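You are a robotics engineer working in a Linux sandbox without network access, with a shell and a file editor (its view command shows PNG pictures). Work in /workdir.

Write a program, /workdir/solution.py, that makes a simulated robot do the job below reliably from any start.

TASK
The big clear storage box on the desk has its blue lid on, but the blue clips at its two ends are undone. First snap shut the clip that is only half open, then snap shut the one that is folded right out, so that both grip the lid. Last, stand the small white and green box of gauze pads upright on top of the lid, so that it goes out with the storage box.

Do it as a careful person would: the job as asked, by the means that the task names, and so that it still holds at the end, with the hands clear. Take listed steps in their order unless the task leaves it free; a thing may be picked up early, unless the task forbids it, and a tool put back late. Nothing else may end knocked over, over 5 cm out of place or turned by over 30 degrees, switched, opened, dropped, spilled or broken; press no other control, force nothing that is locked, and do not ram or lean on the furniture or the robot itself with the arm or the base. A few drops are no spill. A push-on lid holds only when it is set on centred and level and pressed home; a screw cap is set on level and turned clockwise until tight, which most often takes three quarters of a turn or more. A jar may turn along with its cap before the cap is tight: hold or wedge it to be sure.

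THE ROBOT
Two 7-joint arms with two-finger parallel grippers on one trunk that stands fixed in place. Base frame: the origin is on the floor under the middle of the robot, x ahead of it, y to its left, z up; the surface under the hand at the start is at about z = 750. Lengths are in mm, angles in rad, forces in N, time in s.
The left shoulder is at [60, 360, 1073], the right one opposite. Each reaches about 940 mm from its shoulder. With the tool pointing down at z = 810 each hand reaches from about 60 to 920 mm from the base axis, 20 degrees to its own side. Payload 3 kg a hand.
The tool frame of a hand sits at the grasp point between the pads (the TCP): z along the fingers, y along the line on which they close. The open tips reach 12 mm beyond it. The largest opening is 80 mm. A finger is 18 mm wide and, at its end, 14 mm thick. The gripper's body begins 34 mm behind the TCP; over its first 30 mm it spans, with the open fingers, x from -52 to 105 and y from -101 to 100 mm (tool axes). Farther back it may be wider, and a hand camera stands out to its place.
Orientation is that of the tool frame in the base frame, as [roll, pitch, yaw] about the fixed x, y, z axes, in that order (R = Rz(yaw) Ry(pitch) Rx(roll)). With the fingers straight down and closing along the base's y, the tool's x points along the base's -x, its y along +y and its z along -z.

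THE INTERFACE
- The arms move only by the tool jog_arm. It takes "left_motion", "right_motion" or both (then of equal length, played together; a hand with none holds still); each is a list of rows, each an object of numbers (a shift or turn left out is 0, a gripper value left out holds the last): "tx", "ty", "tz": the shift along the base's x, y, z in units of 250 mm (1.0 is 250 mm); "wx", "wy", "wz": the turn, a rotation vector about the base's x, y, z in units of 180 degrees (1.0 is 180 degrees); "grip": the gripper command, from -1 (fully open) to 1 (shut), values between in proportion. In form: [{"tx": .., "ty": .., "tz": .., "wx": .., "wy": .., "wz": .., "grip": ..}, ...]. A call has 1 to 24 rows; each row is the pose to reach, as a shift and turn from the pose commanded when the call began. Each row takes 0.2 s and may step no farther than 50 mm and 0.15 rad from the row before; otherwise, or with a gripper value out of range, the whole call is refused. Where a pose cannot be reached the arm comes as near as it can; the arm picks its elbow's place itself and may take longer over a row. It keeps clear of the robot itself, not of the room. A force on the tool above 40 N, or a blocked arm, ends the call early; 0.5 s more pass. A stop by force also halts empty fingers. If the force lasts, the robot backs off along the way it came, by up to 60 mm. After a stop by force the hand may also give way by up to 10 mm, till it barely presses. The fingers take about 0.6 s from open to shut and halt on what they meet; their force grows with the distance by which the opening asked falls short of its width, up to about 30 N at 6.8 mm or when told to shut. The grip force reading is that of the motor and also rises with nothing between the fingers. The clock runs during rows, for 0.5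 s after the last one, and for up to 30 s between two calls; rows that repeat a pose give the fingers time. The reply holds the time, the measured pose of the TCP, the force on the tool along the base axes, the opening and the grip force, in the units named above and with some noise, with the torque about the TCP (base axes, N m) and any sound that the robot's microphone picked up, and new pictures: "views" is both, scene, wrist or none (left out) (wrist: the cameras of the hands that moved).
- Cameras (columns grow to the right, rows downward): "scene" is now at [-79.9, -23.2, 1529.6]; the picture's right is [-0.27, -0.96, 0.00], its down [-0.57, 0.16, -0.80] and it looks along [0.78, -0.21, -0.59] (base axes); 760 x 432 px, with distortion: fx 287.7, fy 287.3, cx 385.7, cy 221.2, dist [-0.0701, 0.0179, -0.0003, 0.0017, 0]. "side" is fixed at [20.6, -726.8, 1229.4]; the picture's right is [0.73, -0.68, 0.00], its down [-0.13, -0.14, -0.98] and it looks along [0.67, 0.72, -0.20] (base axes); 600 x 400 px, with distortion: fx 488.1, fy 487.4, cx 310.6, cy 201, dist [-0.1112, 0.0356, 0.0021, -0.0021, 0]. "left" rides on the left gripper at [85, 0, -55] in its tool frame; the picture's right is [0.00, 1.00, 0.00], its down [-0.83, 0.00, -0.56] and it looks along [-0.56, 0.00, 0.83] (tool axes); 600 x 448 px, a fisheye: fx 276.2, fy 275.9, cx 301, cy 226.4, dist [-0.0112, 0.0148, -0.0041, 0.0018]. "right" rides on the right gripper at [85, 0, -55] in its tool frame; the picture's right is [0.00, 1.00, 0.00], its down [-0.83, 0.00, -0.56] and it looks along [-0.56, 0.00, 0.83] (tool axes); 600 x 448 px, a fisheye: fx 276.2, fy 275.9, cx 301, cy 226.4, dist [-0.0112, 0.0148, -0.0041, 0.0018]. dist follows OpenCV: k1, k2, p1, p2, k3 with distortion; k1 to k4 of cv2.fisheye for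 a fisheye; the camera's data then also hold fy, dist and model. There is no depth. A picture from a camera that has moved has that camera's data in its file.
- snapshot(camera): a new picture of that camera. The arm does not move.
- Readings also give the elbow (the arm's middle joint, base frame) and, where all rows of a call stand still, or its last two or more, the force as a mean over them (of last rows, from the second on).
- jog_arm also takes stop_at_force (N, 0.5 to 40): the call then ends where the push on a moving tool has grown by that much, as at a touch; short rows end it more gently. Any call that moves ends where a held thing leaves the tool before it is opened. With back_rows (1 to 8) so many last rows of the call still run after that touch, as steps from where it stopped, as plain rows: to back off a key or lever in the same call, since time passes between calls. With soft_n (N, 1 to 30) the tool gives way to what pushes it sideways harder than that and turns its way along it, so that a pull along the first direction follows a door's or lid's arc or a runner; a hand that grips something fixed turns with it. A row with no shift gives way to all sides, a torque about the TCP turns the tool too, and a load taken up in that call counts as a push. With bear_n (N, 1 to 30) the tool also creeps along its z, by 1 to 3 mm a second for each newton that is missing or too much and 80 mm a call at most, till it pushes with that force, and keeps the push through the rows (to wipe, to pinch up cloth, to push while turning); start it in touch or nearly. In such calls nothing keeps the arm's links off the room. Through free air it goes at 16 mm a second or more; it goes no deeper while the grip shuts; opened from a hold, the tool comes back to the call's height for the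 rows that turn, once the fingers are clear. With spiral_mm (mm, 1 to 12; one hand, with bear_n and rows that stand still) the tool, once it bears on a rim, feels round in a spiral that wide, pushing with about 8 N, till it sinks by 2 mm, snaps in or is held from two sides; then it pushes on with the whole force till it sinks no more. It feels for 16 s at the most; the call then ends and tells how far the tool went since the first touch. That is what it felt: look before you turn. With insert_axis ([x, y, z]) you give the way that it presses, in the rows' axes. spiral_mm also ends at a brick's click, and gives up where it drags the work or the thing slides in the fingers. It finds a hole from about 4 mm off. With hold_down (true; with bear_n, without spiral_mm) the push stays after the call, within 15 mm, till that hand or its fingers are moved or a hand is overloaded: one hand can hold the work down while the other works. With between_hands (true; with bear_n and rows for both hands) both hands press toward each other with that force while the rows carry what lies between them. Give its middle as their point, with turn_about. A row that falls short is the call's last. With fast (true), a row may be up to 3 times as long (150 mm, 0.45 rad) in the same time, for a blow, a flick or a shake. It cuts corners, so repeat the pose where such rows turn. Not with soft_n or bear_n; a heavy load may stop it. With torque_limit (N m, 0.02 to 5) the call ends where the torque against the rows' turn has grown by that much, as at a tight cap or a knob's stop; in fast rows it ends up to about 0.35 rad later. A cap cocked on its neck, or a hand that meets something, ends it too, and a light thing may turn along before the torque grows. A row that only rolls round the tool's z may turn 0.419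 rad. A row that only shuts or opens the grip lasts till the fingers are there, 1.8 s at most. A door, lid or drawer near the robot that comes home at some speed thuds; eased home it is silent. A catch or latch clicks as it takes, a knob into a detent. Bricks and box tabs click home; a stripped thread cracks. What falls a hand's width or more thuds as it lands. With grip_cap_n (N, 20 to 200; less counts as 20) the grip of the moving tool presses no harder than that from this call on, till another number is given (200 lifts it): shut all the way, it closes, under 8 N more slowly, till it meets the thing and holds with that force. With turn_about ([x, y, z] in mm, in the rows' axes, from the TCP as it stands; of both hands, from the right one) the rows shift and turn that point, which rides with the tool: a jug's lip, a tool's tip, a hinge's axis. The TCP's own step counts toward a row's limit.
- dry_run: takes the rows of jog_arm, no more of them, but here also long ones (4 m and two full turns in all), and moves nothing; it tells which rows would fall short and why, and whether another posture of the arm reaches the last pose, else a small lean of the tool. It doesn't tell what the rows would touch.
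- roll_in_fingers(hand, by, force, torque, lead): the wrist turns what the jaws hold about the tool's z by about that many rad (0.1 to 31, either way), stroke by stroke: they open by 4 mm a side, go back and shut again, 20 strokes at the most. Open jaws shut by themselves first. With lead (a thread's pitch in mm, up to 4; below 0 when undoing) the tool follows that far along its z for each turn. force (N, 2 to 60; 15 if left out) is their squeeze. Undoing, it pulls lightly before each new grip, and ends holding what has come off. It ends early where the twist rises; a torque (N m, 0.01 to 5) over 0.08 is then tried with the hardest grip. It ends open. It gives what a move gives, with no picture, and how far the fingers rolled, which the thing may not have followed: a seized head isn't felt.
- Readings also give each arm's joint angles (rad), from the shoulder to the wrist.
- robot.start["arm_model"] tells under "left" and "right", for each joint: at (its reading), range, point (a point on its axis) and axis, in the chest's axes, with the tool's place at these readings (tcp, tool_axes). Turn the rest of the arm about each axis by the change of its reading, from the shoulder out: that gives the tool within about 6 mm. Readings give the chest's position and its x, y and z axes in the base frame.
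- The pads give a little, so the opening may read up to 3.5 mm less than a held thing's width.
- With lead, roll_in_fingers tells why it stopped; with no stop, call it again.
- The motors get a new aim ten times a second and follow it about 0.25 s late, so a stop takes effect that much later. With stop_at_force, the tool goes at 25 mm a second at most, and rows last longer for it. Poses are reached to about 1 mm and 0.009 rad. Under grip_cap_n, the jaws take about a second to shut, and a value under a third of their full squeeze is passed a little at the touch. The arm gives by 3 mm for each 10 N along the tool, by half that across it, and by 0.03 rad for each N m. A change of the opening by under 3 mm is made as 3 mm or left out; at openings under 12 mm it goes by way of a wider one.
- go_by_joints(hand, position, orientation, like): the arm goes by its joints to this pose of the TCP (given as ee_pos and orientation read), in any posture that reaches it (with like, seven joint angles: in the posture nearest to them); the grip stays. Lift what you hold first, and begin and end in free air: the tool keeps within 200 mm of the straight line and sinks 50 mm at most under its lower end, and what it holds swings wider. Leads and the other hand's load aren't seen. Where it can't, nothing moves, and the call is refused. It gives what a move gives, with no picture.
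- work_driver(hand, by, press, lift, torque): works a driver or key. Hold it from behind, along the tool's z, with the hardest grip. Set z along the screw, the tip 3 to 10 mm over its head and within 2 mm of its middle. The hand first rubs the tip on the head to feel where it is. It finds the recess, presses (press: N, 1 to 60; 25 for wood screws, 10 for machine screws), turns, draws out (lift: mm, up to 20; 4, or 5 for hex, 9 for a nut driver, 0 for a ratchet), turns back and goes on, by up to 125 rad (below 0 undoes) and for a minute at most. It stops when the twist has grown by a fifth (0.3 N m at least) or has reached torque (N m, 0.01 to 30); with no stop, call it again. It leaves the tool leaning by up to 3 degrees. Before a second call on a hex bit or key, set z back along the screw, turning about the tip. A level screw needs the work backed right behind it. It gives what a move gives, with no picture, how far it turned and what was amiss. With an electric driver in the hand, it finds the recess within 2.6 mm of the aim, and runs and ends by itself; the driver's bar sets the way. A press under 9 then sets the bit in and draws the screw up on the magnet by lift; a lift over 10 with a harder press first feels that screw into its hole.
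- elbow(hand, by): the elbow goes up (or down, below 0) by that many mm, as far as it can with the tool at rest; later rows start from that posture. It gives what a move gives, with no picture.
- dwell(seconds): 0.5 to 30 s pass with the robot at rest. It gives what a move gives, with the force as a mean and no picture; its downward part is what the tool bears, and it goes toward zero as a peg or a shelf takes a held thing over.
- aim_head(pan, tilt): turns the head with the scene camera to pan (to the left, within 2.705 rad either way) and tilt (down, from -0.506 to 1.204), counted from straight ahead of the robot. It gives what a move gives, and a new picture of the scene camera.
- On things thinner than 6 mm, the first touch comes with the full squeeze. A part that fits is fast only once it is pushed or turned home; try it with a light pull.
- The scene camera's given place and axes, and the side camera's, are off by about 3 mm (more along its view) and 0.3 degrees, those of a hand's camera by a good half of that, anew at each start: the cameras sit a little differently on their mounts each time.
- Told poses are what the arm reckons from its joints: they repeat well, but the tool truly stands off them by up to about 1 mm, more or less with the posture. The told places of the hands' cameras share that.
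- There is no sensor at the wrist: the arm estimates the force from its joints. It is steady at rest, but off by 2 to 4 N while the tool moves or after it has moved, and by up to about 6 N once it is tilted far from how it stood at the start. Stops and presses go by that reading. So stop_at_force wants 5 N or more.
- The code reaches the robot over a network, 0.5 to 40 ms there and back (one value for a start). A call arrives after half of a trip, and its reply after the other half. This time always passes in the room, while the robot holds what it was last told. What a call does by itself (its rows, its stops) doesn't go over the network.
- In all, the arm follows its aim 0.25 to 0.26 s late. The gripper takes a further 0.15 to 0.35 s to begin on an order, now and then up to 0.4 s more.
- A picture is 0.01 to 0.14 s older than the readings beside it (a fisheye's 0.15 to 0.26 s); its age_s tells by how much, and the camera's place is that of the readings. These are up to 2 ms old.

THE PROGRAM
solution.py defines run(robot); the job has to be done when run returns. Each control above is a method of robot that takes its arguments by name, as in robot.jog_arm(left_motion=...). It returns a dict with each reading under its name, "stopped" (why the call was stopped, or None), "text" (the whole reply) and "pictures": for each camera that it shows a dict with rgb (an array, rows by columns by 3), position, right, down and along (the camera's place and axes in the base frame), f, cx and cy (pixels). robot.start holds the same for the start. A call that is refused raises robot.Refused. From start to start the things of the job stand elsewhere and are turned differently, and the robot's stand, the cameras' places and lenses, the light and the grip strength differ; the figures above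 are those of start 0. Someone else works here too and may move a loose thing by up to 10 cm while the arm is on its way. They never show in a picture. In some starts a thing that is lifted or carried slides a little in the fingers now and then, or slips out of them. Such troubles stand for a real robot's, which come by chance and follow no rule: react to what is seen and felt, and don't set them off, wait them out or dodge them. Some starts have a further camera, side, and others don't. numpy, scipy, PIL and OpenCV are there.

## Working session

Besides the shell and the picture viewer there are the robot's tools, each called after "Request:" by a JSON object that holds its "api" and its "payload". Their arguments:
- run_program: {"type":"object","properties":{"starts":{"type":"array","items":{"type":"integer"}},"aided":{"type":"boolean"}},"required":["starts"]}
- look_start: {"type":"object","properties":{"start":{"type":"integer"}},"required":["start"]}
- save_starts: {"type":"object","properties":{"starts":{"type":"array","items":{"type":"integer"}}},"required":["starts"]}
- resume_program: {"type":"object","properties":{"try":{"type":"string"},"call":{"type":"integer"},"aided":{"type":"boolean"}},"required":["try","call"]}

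Start 0 reads:
t: 0.0
left_ee_pos: [568.8, 242.4, 1181.2]
left_orientation: [3.14, 0.002, -3.138]
left_ft_force: [0.0, 0.0, 0.0]
left_wrist_torque: [0.0, 0.0, 0.0]
left_opening: 80.0
left_grasp_force: 0.2
left_joint angles: [0.106, -0.129, 0.115, 1.934, 0.012, 1.335, 0.22]
left_elbow: [98.9, 346.0, 1397.1]
right_ee_pos: [629.5, -298.9, 1248.9]
right_orientation: [-3.142, -0.001, -3.141]
right_ft_force: [0.0, 0.0, 0.0]
right_wrist_torque: [0.0, 0.0, 0.0]
right_opening: 80.0
right_grasp_force: 0.1
right_joint angles: [0.096, 0.052, 0.01, 1.546, 0.0, 1.545, 0.108]
right_elbow: [157.9, -350.1, 1384.1]
chest position: [0.0, -0.1, 1072.9]
chest axes: [[1.0, 0.0004, 0.0], [-0.0004, 1.0, 0.0], [0.0, 0.0, 1.0]]
head pan, tilt: [-0.269, 0.637]
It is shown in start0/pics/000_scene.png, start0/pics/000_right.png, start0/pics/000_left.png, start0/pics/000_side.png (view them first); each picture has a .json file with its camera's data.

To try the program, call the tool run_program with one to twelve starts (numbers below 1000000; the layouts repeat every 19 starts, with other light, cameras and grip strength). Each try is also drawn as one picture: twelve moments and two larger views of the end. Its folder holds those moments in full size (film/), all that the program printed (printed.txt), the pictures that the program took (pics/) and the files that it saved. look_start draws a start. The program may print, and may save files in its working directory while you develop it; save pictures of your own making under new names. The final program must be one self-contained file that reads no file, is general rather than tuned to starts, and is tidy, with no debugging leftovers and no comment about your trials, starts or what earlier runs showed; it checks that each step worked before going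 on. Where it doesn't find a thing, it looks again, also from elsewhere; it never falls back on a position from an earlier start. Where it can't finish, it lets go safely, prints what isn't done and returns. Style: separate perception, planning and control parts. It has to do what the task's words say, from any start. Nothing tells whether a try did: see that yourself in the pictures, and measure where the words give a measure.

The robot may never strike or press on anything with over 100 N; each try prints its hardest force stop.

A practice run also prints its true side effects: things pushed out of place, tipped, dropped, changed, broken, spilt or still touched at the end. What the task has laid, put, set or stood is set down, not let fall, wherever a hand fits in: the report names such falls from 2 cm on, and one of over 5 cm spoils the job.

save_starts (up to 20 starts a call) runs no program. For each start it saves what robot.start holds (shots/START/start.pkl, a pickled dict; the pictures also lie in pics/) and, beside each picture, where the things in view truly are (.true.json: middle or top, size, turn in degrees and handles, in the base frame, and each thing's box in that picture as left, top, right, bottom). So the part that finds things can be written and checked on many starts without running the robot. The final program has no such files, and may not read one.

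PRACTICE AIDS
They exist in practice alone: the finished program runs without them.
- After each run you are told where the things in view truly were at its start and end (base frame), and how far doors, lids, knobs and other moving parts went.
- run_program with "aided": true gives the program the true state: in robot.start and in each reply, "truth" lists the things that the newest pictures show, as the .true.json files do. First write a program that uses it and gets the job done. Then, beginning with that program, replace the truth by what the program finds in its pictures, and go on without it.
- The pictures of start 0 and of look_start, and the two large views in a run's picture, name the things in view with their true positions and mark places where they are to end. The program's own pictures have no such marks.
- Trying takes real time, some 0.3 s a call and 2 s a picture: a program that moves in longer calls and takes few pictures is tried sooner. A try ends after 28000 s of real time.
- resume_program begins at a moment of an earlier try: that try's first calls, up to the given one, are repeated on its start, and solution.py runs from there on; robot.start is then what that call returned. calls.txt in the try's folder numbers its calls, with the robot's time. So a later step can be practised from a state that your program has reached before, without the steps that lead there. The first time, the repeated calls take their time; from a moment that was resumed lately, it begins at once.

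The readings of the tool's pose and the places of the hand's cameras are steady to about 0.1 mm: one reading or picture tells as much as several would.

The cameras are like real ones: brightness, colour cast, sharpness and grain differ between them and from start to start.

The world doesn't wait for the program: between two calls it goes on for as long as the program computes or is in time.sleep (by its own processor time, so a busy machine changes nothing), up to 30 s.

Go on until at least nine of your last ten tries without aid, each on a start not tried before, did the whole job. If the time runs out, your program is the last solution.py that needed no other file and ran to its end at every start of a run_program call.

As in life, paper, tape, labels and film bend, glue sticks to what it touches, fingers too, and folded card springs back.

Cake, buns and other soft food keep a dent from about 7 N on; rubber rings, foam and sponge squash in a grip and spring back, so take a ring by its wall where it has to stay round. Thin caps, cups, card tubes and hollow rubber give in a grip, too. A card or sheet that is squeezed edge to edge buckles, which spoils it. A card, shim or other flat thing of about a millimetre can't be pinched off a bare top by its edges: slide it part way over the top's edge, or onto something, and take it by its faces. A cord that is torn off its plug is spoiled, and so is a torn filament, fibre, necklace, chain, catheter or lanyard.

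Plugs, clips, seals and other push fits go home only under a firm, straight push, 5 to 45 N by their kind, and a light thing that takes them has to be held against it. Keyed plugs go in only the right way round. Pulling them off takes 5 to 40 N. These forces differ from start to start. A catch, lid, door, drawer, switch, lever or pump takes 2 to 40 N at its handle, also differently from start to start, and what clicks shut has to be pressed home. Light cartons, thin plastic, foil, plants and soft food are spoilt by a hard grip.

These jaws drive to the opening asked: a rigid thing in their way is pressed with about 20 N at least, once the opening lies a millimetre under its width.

```bash
cd /workdir; ls -laR . | head -50; cat start0/pics/*.json; nproc; python3 --version; pip list 2>/dev/null
```

```text
.:
total 16
drwxr-xr-x  4 agent agent 4096 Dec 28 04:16 .
drwxr-xr-x 22 root  root  4096 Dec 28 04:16 ..
drwxr-xr-x  2 agent agent 4096 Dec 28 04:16 pics
drwxr-xr-x  3 agent agent 4096 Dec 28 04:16 start0

./pics:
total 8
drwxr-xr-x 2 agent agent 4096 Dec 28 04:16 .
drwxr-xr-x 4 agent agent 4096 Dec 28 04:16 ..

./start0:
total 12
drwxr-xr-x 3 agent agent 4096 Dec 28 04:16 .
drwxr-xr-x 4 agent agent 4096 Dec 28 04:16 ..
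drwxr-xr-x 2 agent agent 4096 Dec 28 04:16 pics

./start0/pics:
total 1516
drwxr-xr-x 2 agent agent   4096 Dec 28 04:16 .
drwxr-xr-x 3 agent agent   4096 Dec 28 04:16 ..
-rw-r--r-- 1 agent agent    270 Jan  1  1970 000_left.json
-rw-r--r-- 1 agent agent 375871 Jan  1  1970 000_left.png
-rw-r--r-- 1 agent agent    273 Jan  1  1970 000_right.json
-rw-r--r-- 1 agent agent 382714 Jan  1  1970 000_right.png
-rw-r--r-- 1 agent agent    274 Jan  1  1970 000_scene.json
-rw-r--r-- 1 agent agent 454032 Jan  1  1970 000_scene.png
-rw-r--r-- 1 agent agent    274 Jan  1  1970 000_side.json
-rw-r--r-- 1 agent agent 307819 Jan  1  1970 000_side.png
{"position": [482.7, 242.1, 1235.5], "right": [-0.0025, 1.0, 0.0014], "down": [0.8252, 0.0012, 0.5648], "along": [0.5648, 0.0026, -0.8252], "f": 276.2, "cx": 301.0, "cy": 226.4, "fy": 275.9, "dist": [-0.0112, 0.0148, -0.0041, 0.0018], "model": "fisheye", "age_s": 0.188}{"position": [543.9, -299.4, 1304.6], "right": [0.0023, 1.0, -0.0011], "down": [0.8275, -0.0014, 0.5615], "along": [0.5615, -0.0022, -0.8275], "f": 276.2, "cx": 301.0, "cy": 226.4, "fy": 275.9, "dist": [-0.0112, 0.0148, -0.0041, 0.0018], "model": "fisheye", "age_s": 0.222}{"position": [-79.9, -23.2, 1529.6], "right": [-0.265, -0.9642, 0.0], "down": [-0.5735, 0.1576, -0.8039], "along": [0.7751, -0.213, -0.5948], "f": 287.7, "cx": 385.7, "cy": 221.2, "fy": 287.3, "dist": [-0.0701, 0.0179, -0.0003, 0.0017, 0], "model": "radial", "age_s": 0.037}{"position": [20.6, -726.8, 1229.4], "right": [0.7318, -0.6815, 0.0], "down": [-0.1332, -0.143, -0.9807], "along": [0.6684, 0.7177, -0.1954], "f": 488.1, "cx": 310.6, "cy": 201.0, "fy": 487.4, "dist": [-0.1112, 0.0356, 0.0021, -0.0021, 0], "model": "radial", "age_s": 0.089}2
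Python 3.13.15
```

View /workdir/start0/pics/000_scene.png

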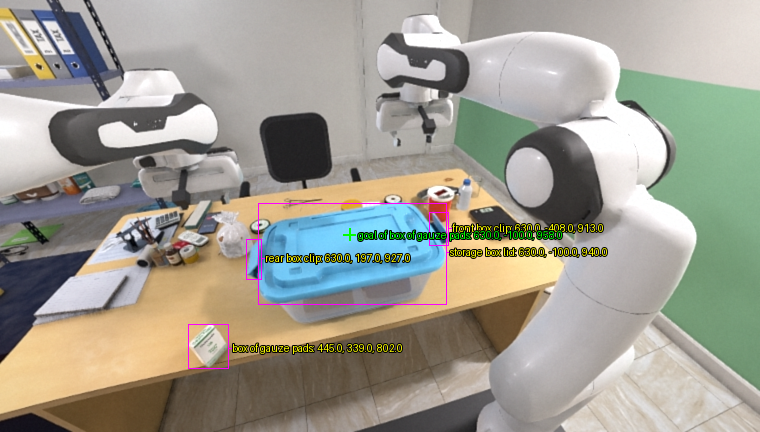

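View /workdir/start0/pics/000_right.png

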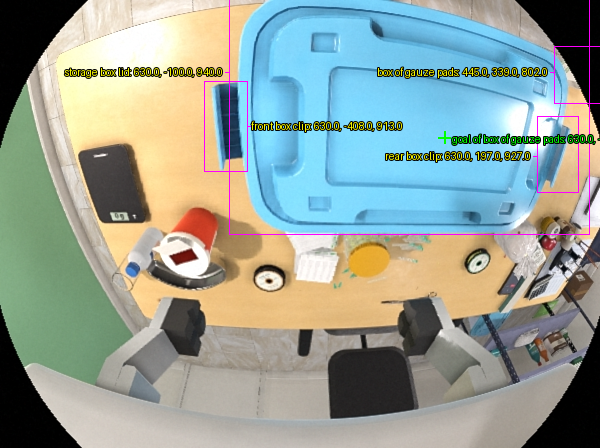

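View /workdir/start0/pics/000_left.png

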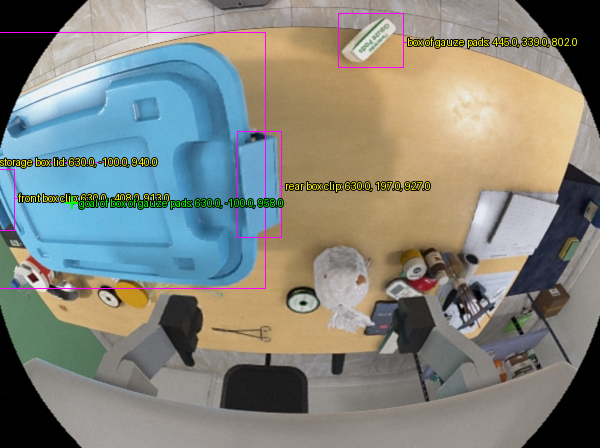

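View /workdir/start0/pics/000_side.png

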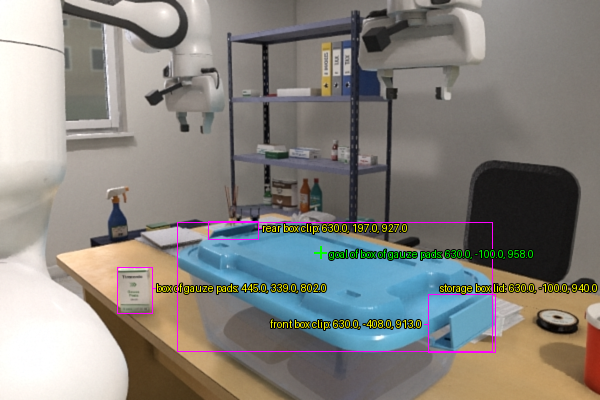

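Request:
{"api": "save_starts", "payload": {"starts": [0,1,2,3,4,5,6,7,8,9,10,11,12,13,14,15,16,17,18]}}

```text
shots/0: start.pkl, pics/000_scene.true.json, pics/000_right.true.json, pics/000_left.true.json, pics/000_side.true.json
shots/1: start.pkl, pics/000_scene.true.json, pics/000_right.true.json, pics/000_left.true.json, pics/000_side.true.json
shots/2: start.pkl, pics/000_scene.true.json, pics/000_right.true.json, pics/000_left.true.json, pics/000_side.true.json
shots/3: start.pkl, pics/000_scene.true.json, pics/000_right.true.json, pics/000_left.true.json, pics/000_side.true.json
shots/4: start.pkl, pics/000_scene.true.json, pics/000_right.true.json, pics/000_left.true.json, pics/000_side.true.json
shots/5: start.pkl, pics/000_scene.true.json, pics/000_right.true.json, pics/000_left.true.json, pics/000_side.true.json
shots/6: start.pkl, pics/000_scene.true.json, pics/000_right.true.json, pics/000_left.true.json, pics/000_side.true.json
shots/7: start.pkl, pics/000_scene.true.json, pics/000_right.true.json, pics/000_left.true.json, pics/000_side.true.json
shots/8: start.pkl, pics/000_scene.true.json, pics/000_right.true.json, pics/000_left.true.json, pics/000_side.true.json
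shots/9: start.pkl, pics/000_scene.true.json, pics/000_right.true.json, pics/000_left.true.json, pics/000_side.true.json
shots/10: start.pkl, pics/000_scene.true.json, pics/000_right.true.json, pics/000_left.true.json, pics/000_side.true.json
shots/11: start.pkl, pics/000_scene.true.json, pics/000_right.true.json, pics/000_left.true.json, pics/000_side.true.json
shots/12: start.pkl, pics/000_scene.true.json, pics/000_right.true.json, pics/000_left.true.json, pics/000_side.true.json
shots/13: start.pkl, pics/000_scene.true.json, pics/000_right.true.json, pics/000_left.true.json, pics/000_side.true.json
shots/14: start.pkl, pics/000_scene.true.json, pics/000_right.true.json, pics/000_left.true.json, pics/000_side.true.json
shots/15: start.pkl, pics/000_scene.true.json, pics/000_right.true.json, pics/000_left.true.json, pics/000_side.true.json
shots/16: start.pkl, pics/000_scene.true.json, pics/000_right.true.json, pics/000_left.true.json, pics/000_side.true.json
shots/17: start.pkl, pics/000_scene.true.json, pics/000_right.true.json, pics/000_left.true.json, pics/000_side.true.json
shots/18: start.pkl, pics/000_scene.true.json, pics/000_right.true.json, pics/000_left.true.json, pics/000_side.true.json
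```

```bash
cd /workdir; ls shots/0 shots/0/pics; cat shots/0/pics/000_scene.true.json; echo; python3 -c "
import pickle
d=pickle.load(open('shots/0/start.pkl','rb'))
for k,v in d.items():
    if k=='pictures':
        for c,p in v.items():
            print(c,{kk:(vv.shape if hasattr(vv,'shape') else vv) for kk,vv in p.items()})
    else: print(k,repr(v))
"; python3 -c "import cv2,scipy,numpy,PIL;print(cv2.__version__,scipy.__version__,numpy.__version__,PIL.__version__)"; python3 -c "import matplotlib; print(matplotlib.__version__)"; free -g
```

```text
shots/0:
pics
start.pkl

shots/0/pics:
000_left.json
000_left.png
000_left.true.json
000_right.json
000_right.png
000_right.true.json
000_scene.json
000_scene.png
000_scene.true.json
000_side.json
000_side.png
000_side.true.json
{"time_s": 0.0, "things": [{"name": "rear box clip", "centre": [630.0, 197.0, 927.0], "handles": [[630.0, 211.0, 924.0]], "moves": "turns", "axis": [-1.0, 0.0, 0.0], "pivot": [630.0, 183.0, 903.0], "now": 42.0, "shut_open": [0.0, 80.0], "box": [246, 239, 261, 279]}, {"name": "front box clip", "centre": [630.0, -408.0, 913.0], "handles": [[630.0, -417.0, 902.0]], "moves": "turns", "axis": [1.0, 0.0, 0.0], "pivot": [630.0, -383.0, 903.0], "now": 80.0, "shut_open": [0.0, 80.0], "box": [429, 212, 448, 245]}, {"name": "box of gauze pads", "centre": [445.0, 339.0, 802.0], "size": [72.0, 26.0, 105.0], "yaw": -40.0, "tilt": 0, "foot_top_z": [750.0, 855.0], "box": [188, 324, 228, 368]}, {"name": "storage box lid", "centre": [630.0, -100.0, 940.0], "size": [359.0, 566.0, 30.0], "yaw": -180.0, "tilt": 0, "foot_top_z": [925.0, 955.0], "box": [258, 203, 446, 304]}]}
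stopped None
text 't: 0.0\nleft_ee_pos: [568.8, 242.4, 1181.2]\nleft_orientation: [3.14, 0.002, -3.138]\nleft_ft_force: [0.0, 0.0, 0.0]\nleft_wrist_torque: [0.0, 0.0, 0.0]\nleft_opening: 80.0\nleft_grasp_force: 0.2\nleft_joint angles: [0.106, -0.129, 0.115, 1.934, 0.012, 1.335, 0.22]\nleft_elbow: [98.9, 346.0, 1397.1]\nright_ee_pos: [629.5, -298.9, 1248.9]\nright_orientation: [-3.142, -0.001, -3.141]\nright_ft_force: [0.0, 0.0, 0.0]\nright_wrist_torque: [0.0, 0.0, 0.0]\nright_opening: 80.0\nright_grasp_force: 0.1\nright_joint angles: [0.096, 0.052, 0.01, 1.546, 0.0, 1.545, 0.108]\nright_elbow: [157.9, -350.1, 1384.1]\nchest position: [0.0, -0.1, 1072.9]\nchest axes: [[1.0, 0.0004, 0.0], [-0.0004, 1.0, 0.0], [0.0, 0.0, 1.0]]\nhead pan, tilt: [-0.269, 0.637]'
t 0.0
left_ee_pos [568.8, 242.4, 1181.2]
left_orientation [3.14, 0.002, -3.138]
left_ft_force [0.0, 0.0, 0.0]
left_wrist_torque [0.0, 0.0, 0.0]
left_opening 80.0
left_grasp_force 0.2
left_joint angles [0.106, -0.129, 0.115, 1.934, 0.012, 1.335, 0.22]
left_elbow [98.9, 346.0, 1397.1]
right_ee_pos [629.5, -298.9, 1248.9]
right_orientation [-3.142, -0.001, -3.141]
right_ft_force [0.0, 0.0, 0.0]
right_wrist_torque [0.0, 0.0, 0.0]
right_opening 80.0
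right_grasp_force 0.1
right_joint angles [0.096, 0.052, 0.01, 1.546, 0.0, 1.545, 0.108]
right_elbow [157.9, -350.1, 1384.1]
chest position [0.0, -0.1, 1072.9]
chest axes [[1.0, 0.0004, 0.0], [-0.0004, 1.0, 0.0], [0.0, 0.0, 1.0]]
head pan, tilt [-0.269, 0.637]
scene {'position': (3,), 'right': (3,), 'down': (3,), 'along': (3,), 'f': 287.7, 'cx': 385.7, 'cy': 221.2, 'fy': 287.3, 'dist': (5,), 'model': 'radial', 'age_s': 0.037, 'rgb': (432, 760, 3)}
right {'position': (3,), 'right': (3,), 'down': (3,), 'along': (3,), 'f': 276.2, 'cx': 301.0, 'cy': 226.4, 'fy': 275.9, 'dist': (4,), 'model': 'fisheye', 'age_s': 0.222, 'rgb': (448, 600, 3)}
left {'position': (3,), 'right': (3,), 'down': (3,), 'along': (3,), 'f': 276.2, 'cx': 301.0, 'cy': 226.4, 'fy': 275.9, 'dist': (4,), 'model': 'fisheye', 'age_s': 0.188, 'rgb': (448, 600, 3)}
side {'position': (3,), 'right': (3,), 'down': (3,), 'along': (3,), 'f': 488.1, 'cx': 310.6, 'cy': 201.0, 'fy': 487.4, 'dist': (5,), 'model': 'radial', 'age_s': 0.089, 'rgb': (400, 600, 3)}
arm_model {'left': {'at': [0.10664, -0.1295, 0.11432, 1.93417, 0.01257, 1.33483, 0.22061], 'range': [[-2.86234, 2.86234], [-1.72788, 1.72788], [-2.86234, 2.86234], [0.10472, 3.03687], [-2.86234, 2.86234], [-0.57596, 3.12414], [-3.64774, 2.07694]], 'point': [[60.0, 360.0, 0.0], [60.0, 360.0, 0.0], [19.4, 364.3, 313.4], [99.2, 346.3, 323.9], [482.5, 260.7, 314.9], [482.5, 260.7, 314.9], [568.6, 242.0, 208.0]], 'axis': [[0.0, 0.0, -1.0], [0.1064, 0.9943, 0.0], [0.1284, -0.0137, -0.9916], [0.2183, 0.9758, 0.0147], [-0.9499, 0.209, 0.2325], [0.2154, 0.9765, 0.0025], [-0.0019, -0.0021, 1.0]], 'slides': [False, False, False, False, False, False, False], 'tcp': [568.8, 242.2, 108.0], 'tool_axes': [[-1.0, -0.0035, -0.0019], [-0.0035, 1.0, 0.0021], [0.0019, 0.0021, -1.0]]}, 'right':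 {'at': [0.09687, 0.05201, 0.00995, 1.54654, -0.00052, 1.54514, 0.10786], 'range': [[-2.86234, 2.86234], [-1.72788, 1.72788], [-2.86234, 2.86234], [0.10472, 3.03687], [-2.86234, 2.86234], [-0.57596, 3.12414], [-3.64774, 2.07694]], 'point': [[60.0, -360.0, 0.0], [60.0, -360.0, 0.0], [76.4, -358.4, 315.6], [158.3, -349.6, 311.3], [542.2, -308.5, 383.1], [542.2, -308.5, 383.1], [629.5, -299.2, 275.9]], 'axis': [[0.0, 0.0, 1.0], [-0.0967, 0.9953, 0.0], [0.0518, 0.005, 0.9986], [-0.1066, 0.9943, 0.0005], [0.9939, 0.1065, -0.0278], [-0.1066, 0.9943, 0.0], [-0.0021, -0.0003, -1.0]], 'slides': [False, False, False, False, False, False, False], 'tcp': [629.3, -299.2, 175.9], 'tool_axes': [[-1.0, 0.001, 0.0021], [0.001, 1.0, -0.0003], [-0.0021, -0.0003, -1.0]]}}
4.12.0 1.16.1 2.3.5 12.3.0
               total        used        free      shared  buff/cache   available
Mem:               3           0           3           0           0           3
Swap:              0           0           0Traceback (most recent call last):
  File "<string>", line 1, in <module>
    import matplotlib; print(matplotlib.__version__)
    ^^^^^^^^^^^^^^^^^
ModuleNotFoundError: No module named 'matplotlib'
```

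```bash
cd /workdir; python3 -c "
import json,pickle
for s in range(19):
    d=pickle.load(open(f'shots/{s}/start.pkl','rb'))
    print('---',s,d['left_ee_pos'],d['right_ee_pos'],d['chest position'] if 'chest position' in d else '', d.get('head pan, tilt'))
    seen={}
    for c in ['scene','left','right','side']:
        try: t=json.load(open(f'shots/{s}/pics/000_{c}.true.json'))
        except: continue
        items = t if isinstance(t,list) else t.get('things',t)
        for it in items:
            it=dict(it); it.pop('box',None)
            seen.setdefault(it['name'],it)
    for k,v in seen.items(): print(v)
"
```

```text
--- 0 [568.8, 242.4, 1181.2] [629.5, -298.9, 1248.9] [0.0, -0.1, 1072.9] [-0.269, 0.637]
{'name': 'rear box clip', 'centre': [630.0, 197.0, 927.0], 'handles': [[630.0, 211.0, 924.0]], 'moves': 'turns', 'axis': [-1.0, 0.0, 0.0], 'pivot': [630.0, 183.0, 903.0], 'now': 42.0, 'shut_open': [0.0, 80.0]}
{'name': 'front box clip', 'centre': [630.0, -408.0, 913.0], 'handles': [[630.0, -417.0, 902.0]], 'moves': 'turns', 'axis': [1.0, 0.0, 0.0], 'pivot': [630.0, -383.0, 903.0], 'now': 80.0, 'shut_open': [0.0, 80.0]}
{'name': 'box of gauze pads', 'centre': [445.0, 339.0, 802.0], 'size': [72.0, 26.0, 105.0], 'yaw': -40.0, 'tilt': 0, 'foot_top_z': [750.0, 855.0]}
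{'name': 'storage box lid', 'centre': [630.0, -100.0, 940.0], 'size': [359.0, 566.0, 30.0], 'yaw': -180.0, 'tilt': 0, 'foot_top_z': [925.0, 955.0]}
--- 1 [519.0, 203.8, 1177.4] [601.6, -272.0, 1255.1] [-0.1, -0.1, 1073.2] [0.07, 0.567]
{'name': 'rear box clip', 'centre': [630.0, 197.0, 927.0], 'handles': [[630.0, 211.0, 924.0]], 'moves': 'turns', 'axis': [-1.0, 0.0, 0.0], 'pivot': [630.0, 183.0, 903.0], 'now': 42.0, 'shut_open': [0.0, 80.0]}
{'name': 'front box clip', 'centre': [630.0, -408.0, 913.0], 'handles': [[630.0, -418.0, 902.0]], 'moves': 'turns', 'axis': [1.0, 0.0, 0.0], 'pivot': [630.0, -383.0, 903.0], 'now': 80.0, 'shut_open': [0.0, 80.0]}
{'name': 'box of gauze pads', 'centre': [592.0, 453.0, 802.0], 'size': [72.0, 26.0, 105.0], 'yaw': 6.0, 'tilt': 0, 'foot_top_z': [750.0, 855.0]}
{'name': 'storage box lid', 'centre': [630.0, -100.0, 940.0], 'size': [359.0, 566.0, 30.0], 'yaw': -180.0, 'tilt': 0, 'foot_top_z': [925.0, 955.0]}
--- 2 [500.7, 269.7, 1251.0] [584.8, -125.6, 1265.6] [0.0, 0.1, 1073.1] [0.257, 0.564]
{'name': 'rear box clip', 'centre': [630.0, 297.0, 927.0], 'handles': [[630.0, 311.0, 924.0]], 'moves': 'turns', 'axis': [-1.0, 0.0, 0.0], 'pivot': [630.0, 283.0, 903.0], 'now': 42.0, 'shut_open': [0.0, 80.0]}
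{'name': 'front box clip', 'centre': [630.0, -308.0, 913.0], 'handles': [[630.0, -317.0, 902.0]], 'moves': 'turns', 'axis': [1.0, 0.0, 0.0], 'pivot': [630.0, -283.0, 903.0], 'now': 80.0, 'shut_open': [0.0, 80.0]}
{'name': 'box of gauze pads', 'centre': [595.0, 579.0, 802.0], 'size': [72.0, 26.0, 105.0], 'yaw': 160.0, 'tilt': 0, 'foot_top_z': [750.0, 855.0]}
{'name': 'storage box lid', 'centre': [630.0, 0.0, 940.0], 'size': [359.0, 566.0, 30.0], 'yaw': -180.0, 'tilt': 0, 'foot_top_z': [925.0, 955.0]}
--- 3 [461.0, 264.1, 1273.0] [594.1, -149.7, 1176.1] [-0.1, 0.0, 1073.0] [-0.026, 0.735]
{'name': 'rear box clip', 'centre': [529.0, 335.0, 927.0], 'handles': [[527.0, 349.0, 924.0]], 'moves': 'turns', 'axis': [-0.99, -0.12, 0.0], 'pivot': [530.0, 321.0, 903.0], 'now': 42.0, 'shut_open': [0.0, 80.0]}
{'name': 'front box clip', 'centre': [603.0, -266.0, 913.0], 'handles': [[604.0, -275.0, 902.0]], 'moves': 'turns', 'axis': [0.99, 0.12, 0.0], 'pivot': [600.0, -241.0, 903.0], 'now': 80.0, 'shut_open': [0.0, 80.0]}
{'name': 'box of gauze pads', 'centre': [528.0, 503.0, 802.0], 'size': [72.0, 26.0, 105.0], 'yaw': -64.0, 'tilt': 0, 'foot_top_z': [750.0, 855.0]}
{'name': 'storage box lid', 'centre': [565.0, 40.0, 940.0], 'size': [359.0, 566.0, 30.0], 'yaw': -173.0, 'tilt': 0, 'foot_top_z': [925.0, 955.0]}
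{'name': 'folded hand towel', 'centre': [577.0, -59.0, 782.0], 'size': [238.0, 176.0, 55.0], 'yaw': -173.0, 'tilt': 0, 'foot_top_z': [745.0, 818.0]}
{'name': 'storage box', 'centre': [565.0, 40.0, 837.0], 'size': [343.0, 542.0, 175.0], 'yaw': -173.0, 'tilt': 0, 'foot_top_z': [750.0, 925.0]}
{'name': 'jar lid', 'centre': [924.0, -103.0, 871.0], 'size': [89.0, 89.0, 14.0], 'yaw': 90.0, 'tilt': 0, 'foot_top_z': [864.0, 878.0]}
--- 4 [497.3, 193.0, 1196.9] [660.0, -196.4, 1185.1] [-0.1, 0.0, 1073.0] [-0.024, 0.841]
{'name': 'rear box clip', 'centre': [630.0, 247.0, 927.0], 'handles': [[630.0, 261.0, 924.0]], 'moves': 'turns', 'axis': [-1.0, 0.0, 0.0], 'pivot': [630.0, 233.0, 903.0], 'now': 42.0, 'shut_open': [0.0, 80.0]}
{'name': 'front box clip', 'centre': [630.0, -358.0, 913.0], 'handles': [[630.0, -367.0, 902.0]], 'moves': 'turns', 'axis': [1.0, 0.0, 0.0], 'pivot': [630.0, -333.0, 903.0], 'now': 80.0, 'shut_open': [0.0, 80.0]}
{'name': 'box of gauze pads', 'centre': [562.0, 448.0, 802.0], 'size': [72.0, 26.0, 105.0], 'yaw': -161.0, 'tilt': 0, 'foot_top_z': [750.0, 855.0]}
{'name': 'storage box lid', 'centre': [630.0, -50.0, 940.0], 'size': [359.0, 566.0, 30.0], 'yaw': -180.0, 'tilt': 0, 'foot_top_z': [925.0, 955.0]}
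{'name': 'storage box', 'centre': [630.0, -50.0, 837.0], 'size': [343.0, 542.0, 175.0], 'yaw': -180.0, 'tilt': 0, 'foot_top_z': [750.0, 925.0]}
{'name': 'folded hand towel', 'centre': [630.0, -150.0, 782.0], 'size': [238.0, 176.0, 55.0], 'yaw': -180.0, 'tilt': 0, 'foot_top_z': [745.0, 818.0]}
{'name': 'jar lid', 'centre': [924.0, -103.0, 871.0], 'size': [89.0, 89.0, 14.0], 'yaw': 90.0, 'tilt': 0, 'foot_top_z': [864.0, 878.0]}
--- 5 [517.0, 245.8, 1237.6] [622.6, -308.0, 1260.5] [-0.1, 0.2, 1073.0] [0.033, 0.545]
{'name': 'rear box clip', 'centre': [680.0, 247.0, 927.0], 'handles': [[680.0, 261.0, 924.0]], 'moves': 'turns', 'axis': [-1.0, 0.0, 0.0], 'pivot': [680.0, 233.0, 903.0], 'now': 42.0, 'shut_open': [0.0, 80.0]}
{'name': 'front box clip', 'centre': [680.0, -358.0, 913.0], 'handles': [[680.0, -368.0, 902.0]], 'moves': 'turns', 'axis': [1.0, 0.0, 0.0], 'pivot': [680.0, -333.0, 903.0], 'now': 80.0, 'shut_open': [0.0, 80.0]}
{'name': 'box of gauze pads', 'centre': [603.0, 505.0, 802.0], 'size': [72.0, 26.0, 105.0], 'yaw': 3.0, 'tilt': 0, 'foot_top_z': [750.0, 855.0]}
{'name': 'storage box lid', 'centre': [680.0, -50.0, 940.0], 'size': [359.0, 566.0, 30.0], 'yaw': -180.0, 'tilt': 0, 'foot_top_z': [925.0, 955.0]}
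--- 6 [481.6, 275.6, 1174.3] [543.6, -183.1, 1248.1] [-0.1, -0.0, 1072.9] [0.101, 0.86]
{'name': 'rear box clip', 'centre': [638.0, 335.0, 927.0], 'handles': [[638.0, 349.0, 924.0]], 'moves': 'turns', 'axis': [-1.0, 0.06, 0.0], 'pivot': [637.0, 322.0, 903.0], 'now': 42.0, 'shut_open': [0.0, 80.0]}
{'name': 'front box clip', 'centre': [602.0, -269.0, 913.0], 'handles': [[601.0, -278.0, 902.0]], 'moves': 'turns', 'axis': [1.0, -0.06, 0.0], 'pivot': [603.0, -244.0, 903.0], 'now': 80.0, 'shut_open': [0.0, 80.0]}
{'name': 'box of gauze pads', 'centre': [568.0, 455.0, 802.0], 'size': [72.0, 26.0, 105.0], 'yaw': -20.0, 'tilt': 0, 'foot_top_z': [750.0, 855.0]}
{'name': 'storage box lid', 'centre': [620.0, 39.0, 940.0], 'size': [359.0, 566.0, 30.0], 'yaw': 177.0, 'tilt': 0, 'foot_top_z': [925.0, 955.0]}
{'name': 'folded hand towel', 'centre': [626.0, 139.0, 782.0], 'size': [238.0, 176.0, 55.0], 'yaw': 177.0, 'tilt': 0, 'foot_top_z': [745.0, 818.0]}
{'name': 'storage box', 'centre': [620.0, 39.0, 837.0], 'size': [343.0, 542.0, 175.0], 'yaw': 177.0, 'tilt': 0, 'foot_top_z': [750.0, 925.0]}
--- 7 [463.2, 310.2, 1242.2] [588.2, -121.7, 1234.2] [-0.1, -0.0, 1073.0] [0.316, 0.923]
{'name': 'rear box clip', 'centre': [502.0, 359.0, 927.0], 'handles': [[497.0, 373.0, 924.0]], 'moves': 'turns', 'axis': [-0.95, -0.32, 0.0], 'pivot': [506.0, 346.0, 903.0], 'now': 42.0, 'shut_open': [0.0, 80.0]}
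{'name': 'front box clip', 'centre': [696.0, -214.0, 913.0], 'handles': [[699.0, -223.0, 902.0]], 'moves': 'turns', 'axis': [0.95, 0.32, 0.0], 'pivot': [688.0, -190.0, 903.0], 'now': 80.0, 'shut_open': [0.0, 80.0]}
{'name': 'box of gauze pads', 'centre': [529.0, 615.0, 802.0], 'size': [72.0, 26.0, 105.0], 'yaw': 21.0, 'tilt': 0, 'foot_top_z': [750.0, 855.0]}
{'name': 'storage box lid', 'centre': [597.0, 78.0, 940.0], 'size': [359.0, 566.0, 30.0], 'yaw': -161.0, 'tilt': 0, 'foot_top_z': [925.0, 955.0]}
--- 8 [612.3, 178.7, 1244.4] [618.0, -309.2, 1258.9] [-0.0, -0.1, 1073.1] [0.023, 0.646]
{'name': 'rear box clip', 'centre': [630.0, 197.0, 927.0], 'handles': [[630.0, 211.0, 924.0]], 'moves': 'turns', 'axis': [-1.0, 0.0, 0.0], 'pivot': [630.0, 183.0, 903.0], 'now': 42.0, 'shut_open': [0.0, 80.0]}
{'name': 'front box clip', 'centre': [630.0, -408.0, 913.0], 'handles': [[630.0, -417.0, 902.0]], 'moves': 'turns', 'axis': [1.0, 0.0, 0.0], 'pivot': [630.0, -383.0, 903.0], 'now': 80.0, 'shut_open': [0.0, 80.0]}
{'name': 'box of gauze pads', 'centre': [611.0, 427.0, 802.0], 'size': [72.0, 26.0, 105.0], 'yaw': 44.0, 'tilt': 0, 'foot_top_z': [750.0, 855.0]}
{'name': 'storage box lid', 'centre': [630.0, -100.0, 940.0], 'size': [359.0, 566.0, 30.0], 'yaw': -180.0, 'tilt': 0, 'foot_top_z': [925.0, 955.0]}
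--- 9 [488.5, 312.0, 1247.0] [560.8, -164.0, 1239.6] [0.0, 0.0, 1073.1] [0.117, 0.63]
{'name': 'rear box clip', 'centre': [539.0, 334.0, 927.0], 'handles': [[535.0, 348.0, 924.0]], 'moves': 'turns', 'axis': [-0.97, -0.23, 0.0], 'pivot': [542.0, 321.0, 903.0], 'now': 42.0, 'shut_open': [0.0, 80.0]}
{'name': 'front box clip', 'centre': [676.0, -255.0, 913.0], 'handles': [[678.0, -264.0, 902.0]], 'moves': 'turns', 'axis': [0.97, 0.23, 0.0], 'pivot': [670.0, -230.0, 903.0], 'now': 80.0, 'shut_open': [0.0, 80.0]}
{'name': 'box of gauze pads', 'centre': [612.0, 624.0, 802.0], 'size': [72.0, 26.0, 105.0], 'yaw': -30.0, 'tilt': 0, 'foot_top_z': [750.0, 855.0]}
{'name': 'storage box lid', 'centre': [606.0, 45.0, 940.0], 'size': [359.0, 566.0, 30.0], 'yaw': -167.0, 'tilt': 0, 'foot_top_z': [925.0, 955.0]}
--- 10 [599.9, 298.8, 1268.1] [546.9, -308.7, 1265.4] [0.1, 0.0, 1073.0] [-0.037, 0.759]
{'name': 'rear box clip', 'centre': [555.0, 217.0, 927.0], 'handles': [[555.0, 231.0, 924.0]], 'moves': 'turns', 'axis': [-1.0, 0.01, 0.0], 'pivot': [555.0, 203.0, 903.0], 'now': 42.0, 'shut_open': [0.0, 80.0]}
{'name': 'front box clip', 'centre': [547.0, -388.0, 913.0], 'handles': [[547.0, -398.0, 902.0]], 'moves': 'turns', 'axis': [1.0, -0.01, 0.0], 'pivot': [547.0, -363.0, 903.0], 'now': 80.0, 'shut_open': [0.0, 80.0]}
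{'name': 'box of gauze pads', 'centre': [425.0, 438.0, 802.0], 'size': [72.0, 26.0, 105.0], 'yaw': 63.0, 'tilt': 0, 'foot_top_z': [750.0, 855.0]}
{'name': 'storage box lid', 'centre': [551.0, -80.0, 940.0], 'size': [359.0, 566.0, 30.0], 'yaw': 179.0, 'tilt': 0, 'foot_top_z': [925.0, 955.0]}
--- 11 [596.7, 213.5, 1198.4] [476.9, -226.9, 1175.5] [0.0, 0.1, 1073.0] [0.106, 0.785]
{'name': 'rear box clip', 'centre': [530.0, 224.0, 927.0], 'handles': [[528.0, 238.0, 924.0]], 'moves': 'turns', 'axis': [-0.99, -0.14, 0.0], 'pivot': [532.0, 210.0, 903.0], 'now': 42.0, 'shut_open': [0.0, 80.0]}
{'name': 'front box clip', 'centre': [616.0, -375.0, 913.0], 'handles': [[617.0, -384.0, 902.0]], 'moves': 'turns', 'axis': [0.99, 0.14, 0.0], 'pivot': [612.0, -350.0, 903.0], 'now': 80.0, 'shut_open': [0.0, 80.0]}
{'name': 'box of gauze pads', 'centre': [605.0, 301.0, 802.0], 'size': [72.0, 26.0, 105.0], 'yaw': 85.0, 'tilt': 0, 'foot_top_z': [750.0, 855.0]}
{'name': 'storage box lid', 'centre': [572.0, -70.0, 940.0], 'size': [359.0, 566.0, 30.0], 'yaw': -172.0, 'tilt': 0, 'foot_top_z': [925.0, 955.0]}
{'name': 'storage box', 'centre': [572.0, -70.0, 837.0], 'size': [343.0, 542.0, 175.0], 'yaw': -172.0, 'tilt': 0, 'foot_top_z': [750.0, 925.0]}
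{'name': 'folded hand towel', 'centre': [586.0, -169.0, 782.0], 'size': [238.0, 176.0, 55.0], 'yaw': -172.0, 'tilt': 0, 'foot_top_z': [745.0, 818.0]}
--- 12 [568.6, 176.5, 1225.1] [502.1, -206.7, 1259.9] [0.0, 0.0, 1073.0] [0.168, 0.812]
{'name': 'rear box clip', 'centre': [630.0, 197.0, 927.0], 'handles': [[630.0, 211.0, 924.0]], 'moves': 'turns', 'axis': [-1.0, 0.0, 0.0], 'pivot': [630.0, 183.0, 903.0], 'now': 42.0, 'shut_open': [0.0, 80.0]}
{'name': 'front box clip', 'centre': [630.0, -408.0, 913.0], 'handles': [[630.0, -418.0, 902.0]], 'moves': 'turns', 'axis': [1.0, 0.0, 0.0], 'pivot': [630.0, -383.0, 903.0], 'now': 80.0, 'shut_open': [0.0, 80.0]}
{'name': 'box of gauze pads', 'centre': [586.0, 492.0, 802.0], 'size': [72.0, 26.0, 105.0], 'yaw': 71.0, 'tilt': 0, 'foot_top_z': [750.0, 855.0]}
{'name': 'storage box lid', 'centre': [630.0, -100.0, 940.0], 'size': [359.0, 566.0, 30.0], 'yaw': -180.0, 'tilt': 0, 'foot_top_z': [925.0, 955.0]}
--- 13 [506.5, 148.4, 1270.3] [541.4, -367.5, 1209.2] [0.0, 0.2, 1072.9] [0.106, 0.691]
{'name': 'rear box clip', 'centre': [630.0, 197.0, 927.0], 'handles': [[630.0, 211.0, 924.0]], 'moves': 'turns', 'axis': [-1.0, 0.0, 0.0], 'pivot': [630.0, 183.0, 903.0], 'now': 42.0, 'shut_open': [0.0, 80.0]}
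{'name': 'front box clip', 'centre': [630.0, -408.0, 913.0], 'handles': [[630.0, -418.0, 902.0]], 'moves': 'turns', 'axis': [1.0, 0.0, 0.0], 'pivot': [630.0, -383.0, 903.0], 'now': 80.0, 'shut_open': [0.0, 80.0]}
{'name': 'box of gauze pads', 'centre': [460.0, 228.0, 802.0], 'size': [72.0, 26.0, 105.0], 'yaw': -50.0, 'tilt': 0, 'foot_top_z': [750.0, 855.0]}
{'name': 'storage box lid', 'centre': [630.0, -100.0, 940.0], 'size': [359.0, 566.0, 30.0], 'yaw': -180.0, 'tilt': 0, 'foot_top_z': [925.0, 955.0]}
--- 14 [519.0, 332.3, 1199.3] [563.3, -173.4, 1196.7] [-0.1, -0.2, 1073.1] [0.037, 0.834]
{'name': 'rear box clip', 'centre': [523.0, 293.0, 927.0], 'handles': [[521.0, 307.0, 924.0]], 'moves': 'turns', 'axis': [-0.99, -0.12, 0.0], 'pivot': [524.0, 279.0, 903.0], 'now': 42.0, 'shut_open': [0.0, 80.0]}
{'name': 'front box clip', 'centre': [593.0, -308.0, 913.0], 'handles': [[594.0, -317.0, 902.0]], 'moves': 'turns', 'axis': [0.99, 0.12, 0.0], 'pivot': [590.0, -283.0, 903.0], 'now': 80.0, 'shut_open': [0.0, 80.0]}
{'name': 'box of gauze pads', 'centre': [577.0, 450.0, 802.0], 'size': [72.0, 26.0, 105.0], 'yaw': -95.0, 'tilt': 0, 'foot_top_z': [750.0, 855.0]}
{'name': 'storage box lid', 'centre': [557.0, -2.0, 940.0], 'size': [359.0, 566.0, 30.0], 'yaw': -173.0, 'tilt': 0, 'foot_top_z': [925.0, 955.0]}
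{'name': 'storage box', 'centre': [557.0, -2.0, 837.0], 'size': [343.0, 542.0, 175.0], 'yaw': -173.0, 'tilt': 0, 'foot_top_z': [750.0, 925.0]}
{'name': 'folded hand towel', 'centre': [569.0, -101.0, 782.0], 'size': [238.0, 176.0, 55.0], 'yaw': -173.0, 'tilt': 0, 'foot_top_z': [745.0, 818.0]}
--- 15 [620.2, 274.2, 1170.9] [476.2, -222.8, 1275.3] [-0.2, 0.0, 1073.1] [0.086, 0.845]
{'name': 'rear box clip', 'centre': [672.0, 281.0, 927.0], 'handles': [[673.0, 295.0, 924.0]], 'moves': 'turns', 'axis': [-1.0, 0.07, 0.0], 'pivot': [671.0, 268.0, 903.0], 'now': 42.0, 'shut_open': [0.0, 80.0]}
{'name': 'front box clip', 'centre': [630.0, -322.0, 913.0], 'handles': [[629.0, -332.0, 902.0]], 'moves': 'turns', 'axis': [1.0, -0.07, 0.0], 'pivot': [631.0, -297.0, 903.0], 'now': 80.0, 'shut_open': [0.0, 80.0]}
{'name': 'box of gauze pads', 'centre': [513.0, 319.0, 802.0], 'size': [72.0, 26.0, 105.0], 'yaw': 165.0, 'tilt': 0, 'foot_top_z': [750.0, 855.0]}
{'name': 'storage box lid', 'centre': [651.0, -15.0, 940.0], 'size': [359.0, 566.0, 30.0], 'yaw': 176.0, 'tilt': 0, 'foot_top_z': [925.0, 955.0]}
{'name': 'folded hand towel', 'centre': [658.0, 85.0, 782.0], 'size': [238.0, 176.0, 55.0], 'yaw': 176.0, 'tilt': 0, 'foot_top_z': [745.0, 818.0]}
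--- 16 [580.7, 336.8, 1185.1] [546.9, -142.3, 1238.5] [-0.0, 0.1, 1073.1] [0.271, 0.841]
{'name': 'rear box clip', 'centre': [621.0, 268.0, 927.0], 'handles': [[620.0, 282.0, 924.0]], 'moves': 'turns', 'axis': [-1.0, -0.04, 0.0], 'pivot': [622.0, 254.0, 903.0], 'now': 42.0, 'shut_open': [0.0, 80.0]}
{'name': 'front box clip', 'centre': [643.0, -337.0, 913.0], 'handles': [[644.0, -346.0, 902.0]], 'moves': 'turns', 'axis': [1.0, 0.04, 0.0], 'pivot': [642.0, -312.0, 903.0], 'now': 80.0, 'shut_open': [0.0, 80.0]}
{'name': 'box of gauze pads', 'centre': [699.0, 527.0, 802.0], 'size': [72.0, 26.0, 105.0], 'yaw': -166.0, 'tilt': 0, 'foot_top_z': [750.0, 855.0]}
{'name': 'storage box lid', 'centre': [632.0, -29.0, 940.0], 'size': [359.0, 566.0, 30.0], 'yaw': -178.0, 'tilt': 0, 'foot_top_z': [925.0, 955.0]}
{'name': 'storage box', 'centre': [632.0, -29.0, 837.0], 'size': [343.0, 542.0, 175.0], 'yaw': -178.0, 'tilt': 0, 'foot_top_z': [750.0, 925.0]}
--- 17 [596.5, 157.4, 1244.1] [440.9, -297.9, 1174.1] [0.0, 0.0, 1072.9] [0.059, 0.824]
{'name': 'rear box clip', 'centre': [507.0, 165.0, 927.0], 'handles': [[505.0, 180.0, 924.0]], 'moves': 'turns', 'axis': [-1.0, -0.09, 0.0], 'pivot': [508.0, 152.0, 903.0], 'now': 42.0, 'shut_open': [0.0, 80.0]}
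{'name': 'front box clip', 'centre': [562.0, -437.0, 913.0], 'handles': [[563.0, -446.0, 902.0]], 'moves': 'turns', 'axis': [1.0, 0.09, 0.0], 'pivot': [560.0, -412.0, 903.0], 'now': 80.0, 'shut_open': [0.0, 80.0]}
{'name': 'box of gauze pads', 'centre': [540.0, 450.0, 802.0], 'size': [72.0, 26.0, 105.0], 'yaw': 144.0, 'tilt': 0, 'foot_top_z': [750.0, 855.0]}
{'name': 'storage box lid', 'centre': [534.0, -130.0, 940.0], 'size': [359.0, 566.0, 30.0], 'yaw': -175.0, 'tilt': 0, 'foot_top_z': [925.0, 955.0]}
{'name': 'storage box', 'centre': [534.0, -130.0, 837.0], 'size': [343.0, 542.0, 175.0], 'yaw': -175.0, 'tilt': 0, 'foot_top_z': [750.0, 925.0]}
{'name': 'folded hand towel', 'centre': [543.0, -230.0, 782.0], 'size': [238.0, 176.0, 55.0], 'yaw': -175.0, 'tilt': 0, 'foot_top_z': [745.0, 818.0]}
--- 18 [618.3, 225.4, 1275.5] [590.8, -226.3, 1208.8] [0.1, -0.1, 1073.2] [0.225, 0.614]
{'name': 'rear box clip', 'centre': [680.0, 247.0, 927.0], 'handles': [[680.0, 261.0, 924.0]], 'moves': 'turns', 'axis': [-1.0, 0.0, 0.0], 'pivot': [680.0, 233.0, 903.0], 'now': 42.0, 'shut_open': [0.0, 80.0]}
{'name': 'front box clip', 'centre': [680.0, -358.0, 913.0], 'handles': [[680.0, -367.0, 902.0]], 'moves': 'turns', 'axis': [1.0, 0.0, 0.0], 'pivot': [680.0, -333.0, 903.0], 'now': 80.0, 'shut_open': [0.0, 80.0]}
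{'name': 'box of gauze pads', 'centre': [526.0, 453.0, 802.0], 'size': [72.0, 26.0, 105.0], 'yaw': 84.0, 'tilt': 0, 'foot_top_z': [750.0, 855.0]}
{'name': 'storage box lid', 'centre': [680.0, -50.0, 940.0], 'size': [359.0, 566.0, 30.0], 'yaw': -180.0, 'tilt': 0, 'foot_top_z': [925.0, 955.0]}
{'name': 'storage box', 'centre': [680.0, -50.0, 837.0], 'size': [343.0, 542.0, 175.0], 'yaw': -180.0, 'tilt': 0, 'foot_top_z': [750.0, 925.0]}
{'name': 'folded hand towel', 'centre': [680.0, -150.0, 782.0], 'size': [238.0, 176.0, 55.0], 'yaw': -180.0, 'tilt': 0, 'foot_top_z': [745.0, 818.0]}
```

```bash
cd /workdir; mkdir -p tools view; cat > tools/montage.py <<'EOF'
import sys, cv2, numpy as np
def montage(ims, cols, scale=1.0, labels=None):
    ims=[cv2.resize(i,None,fx=scale,fy=scale,interpolation=cv2.INTER_AREA if scale<1 else cv2.INTER_CUBIC) for i in ims]
    h=max(i.shape[0] for i in ims); w=max(i.shape[1] for i in ims)
    rows=(len(ims)+cols-1)//cols
    M=np.zeros((rows*h,cols*w,3),np.uint8)
    for k,i in enumerate(ims):
        if i.ndim==2: i=cv2.cvtColor(i,cv2.COLOR_GRAY2BGR)
        r,c=divmod(k,cols); M[r*h:r*h+i.shape[0],c*w:c*w+i.shape[1]]=i
        if labels: cv2.putText(M,str(labels[k]),(c*w+4,r*h+18),0,0.6,(0,0,255),2)
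    return M
if __name__=='__main__':
    out,cols,scale=sys.argv[1],int(sys.argv[2]),float(sys.argv[3])
    fs=sys.argv[4:]
    cv2.imwrite(out,montage([cv2.imread(f) for f in fs],cols,scale,[f.replace('/pics','').replace('.png','')[-22:] for f in fs]))
EOF
python3 tools/montage.py view/m1.png 3 0.85 shots/{1,2,3,4,5,6,7,8,9}/pics/000_scene.png
python3 tools/montage.py view/m2.png 3 0.85 shots/{10,11,12,13,14,15,16,17,18}/pics/000_scene.png
python3 - <<'EOF'
import cv2
im=cv2.imread('/workdir/shots/0/pics/000_side.png')
a=cv2.resize(im[270:380,400:520],None,fx=6,fy=6,interpolation=cv2.INTER_CUBIC)
b=cv2.resize(im[210:320,100:280],None,fx=6,fy=6,interpolation=cv2.INTER_CUBIC)
import numpy as np
cv2.imwrite('/workdir/view/z.png',np.hstack([a,b]))
EOF
```

```text
(no output)
```

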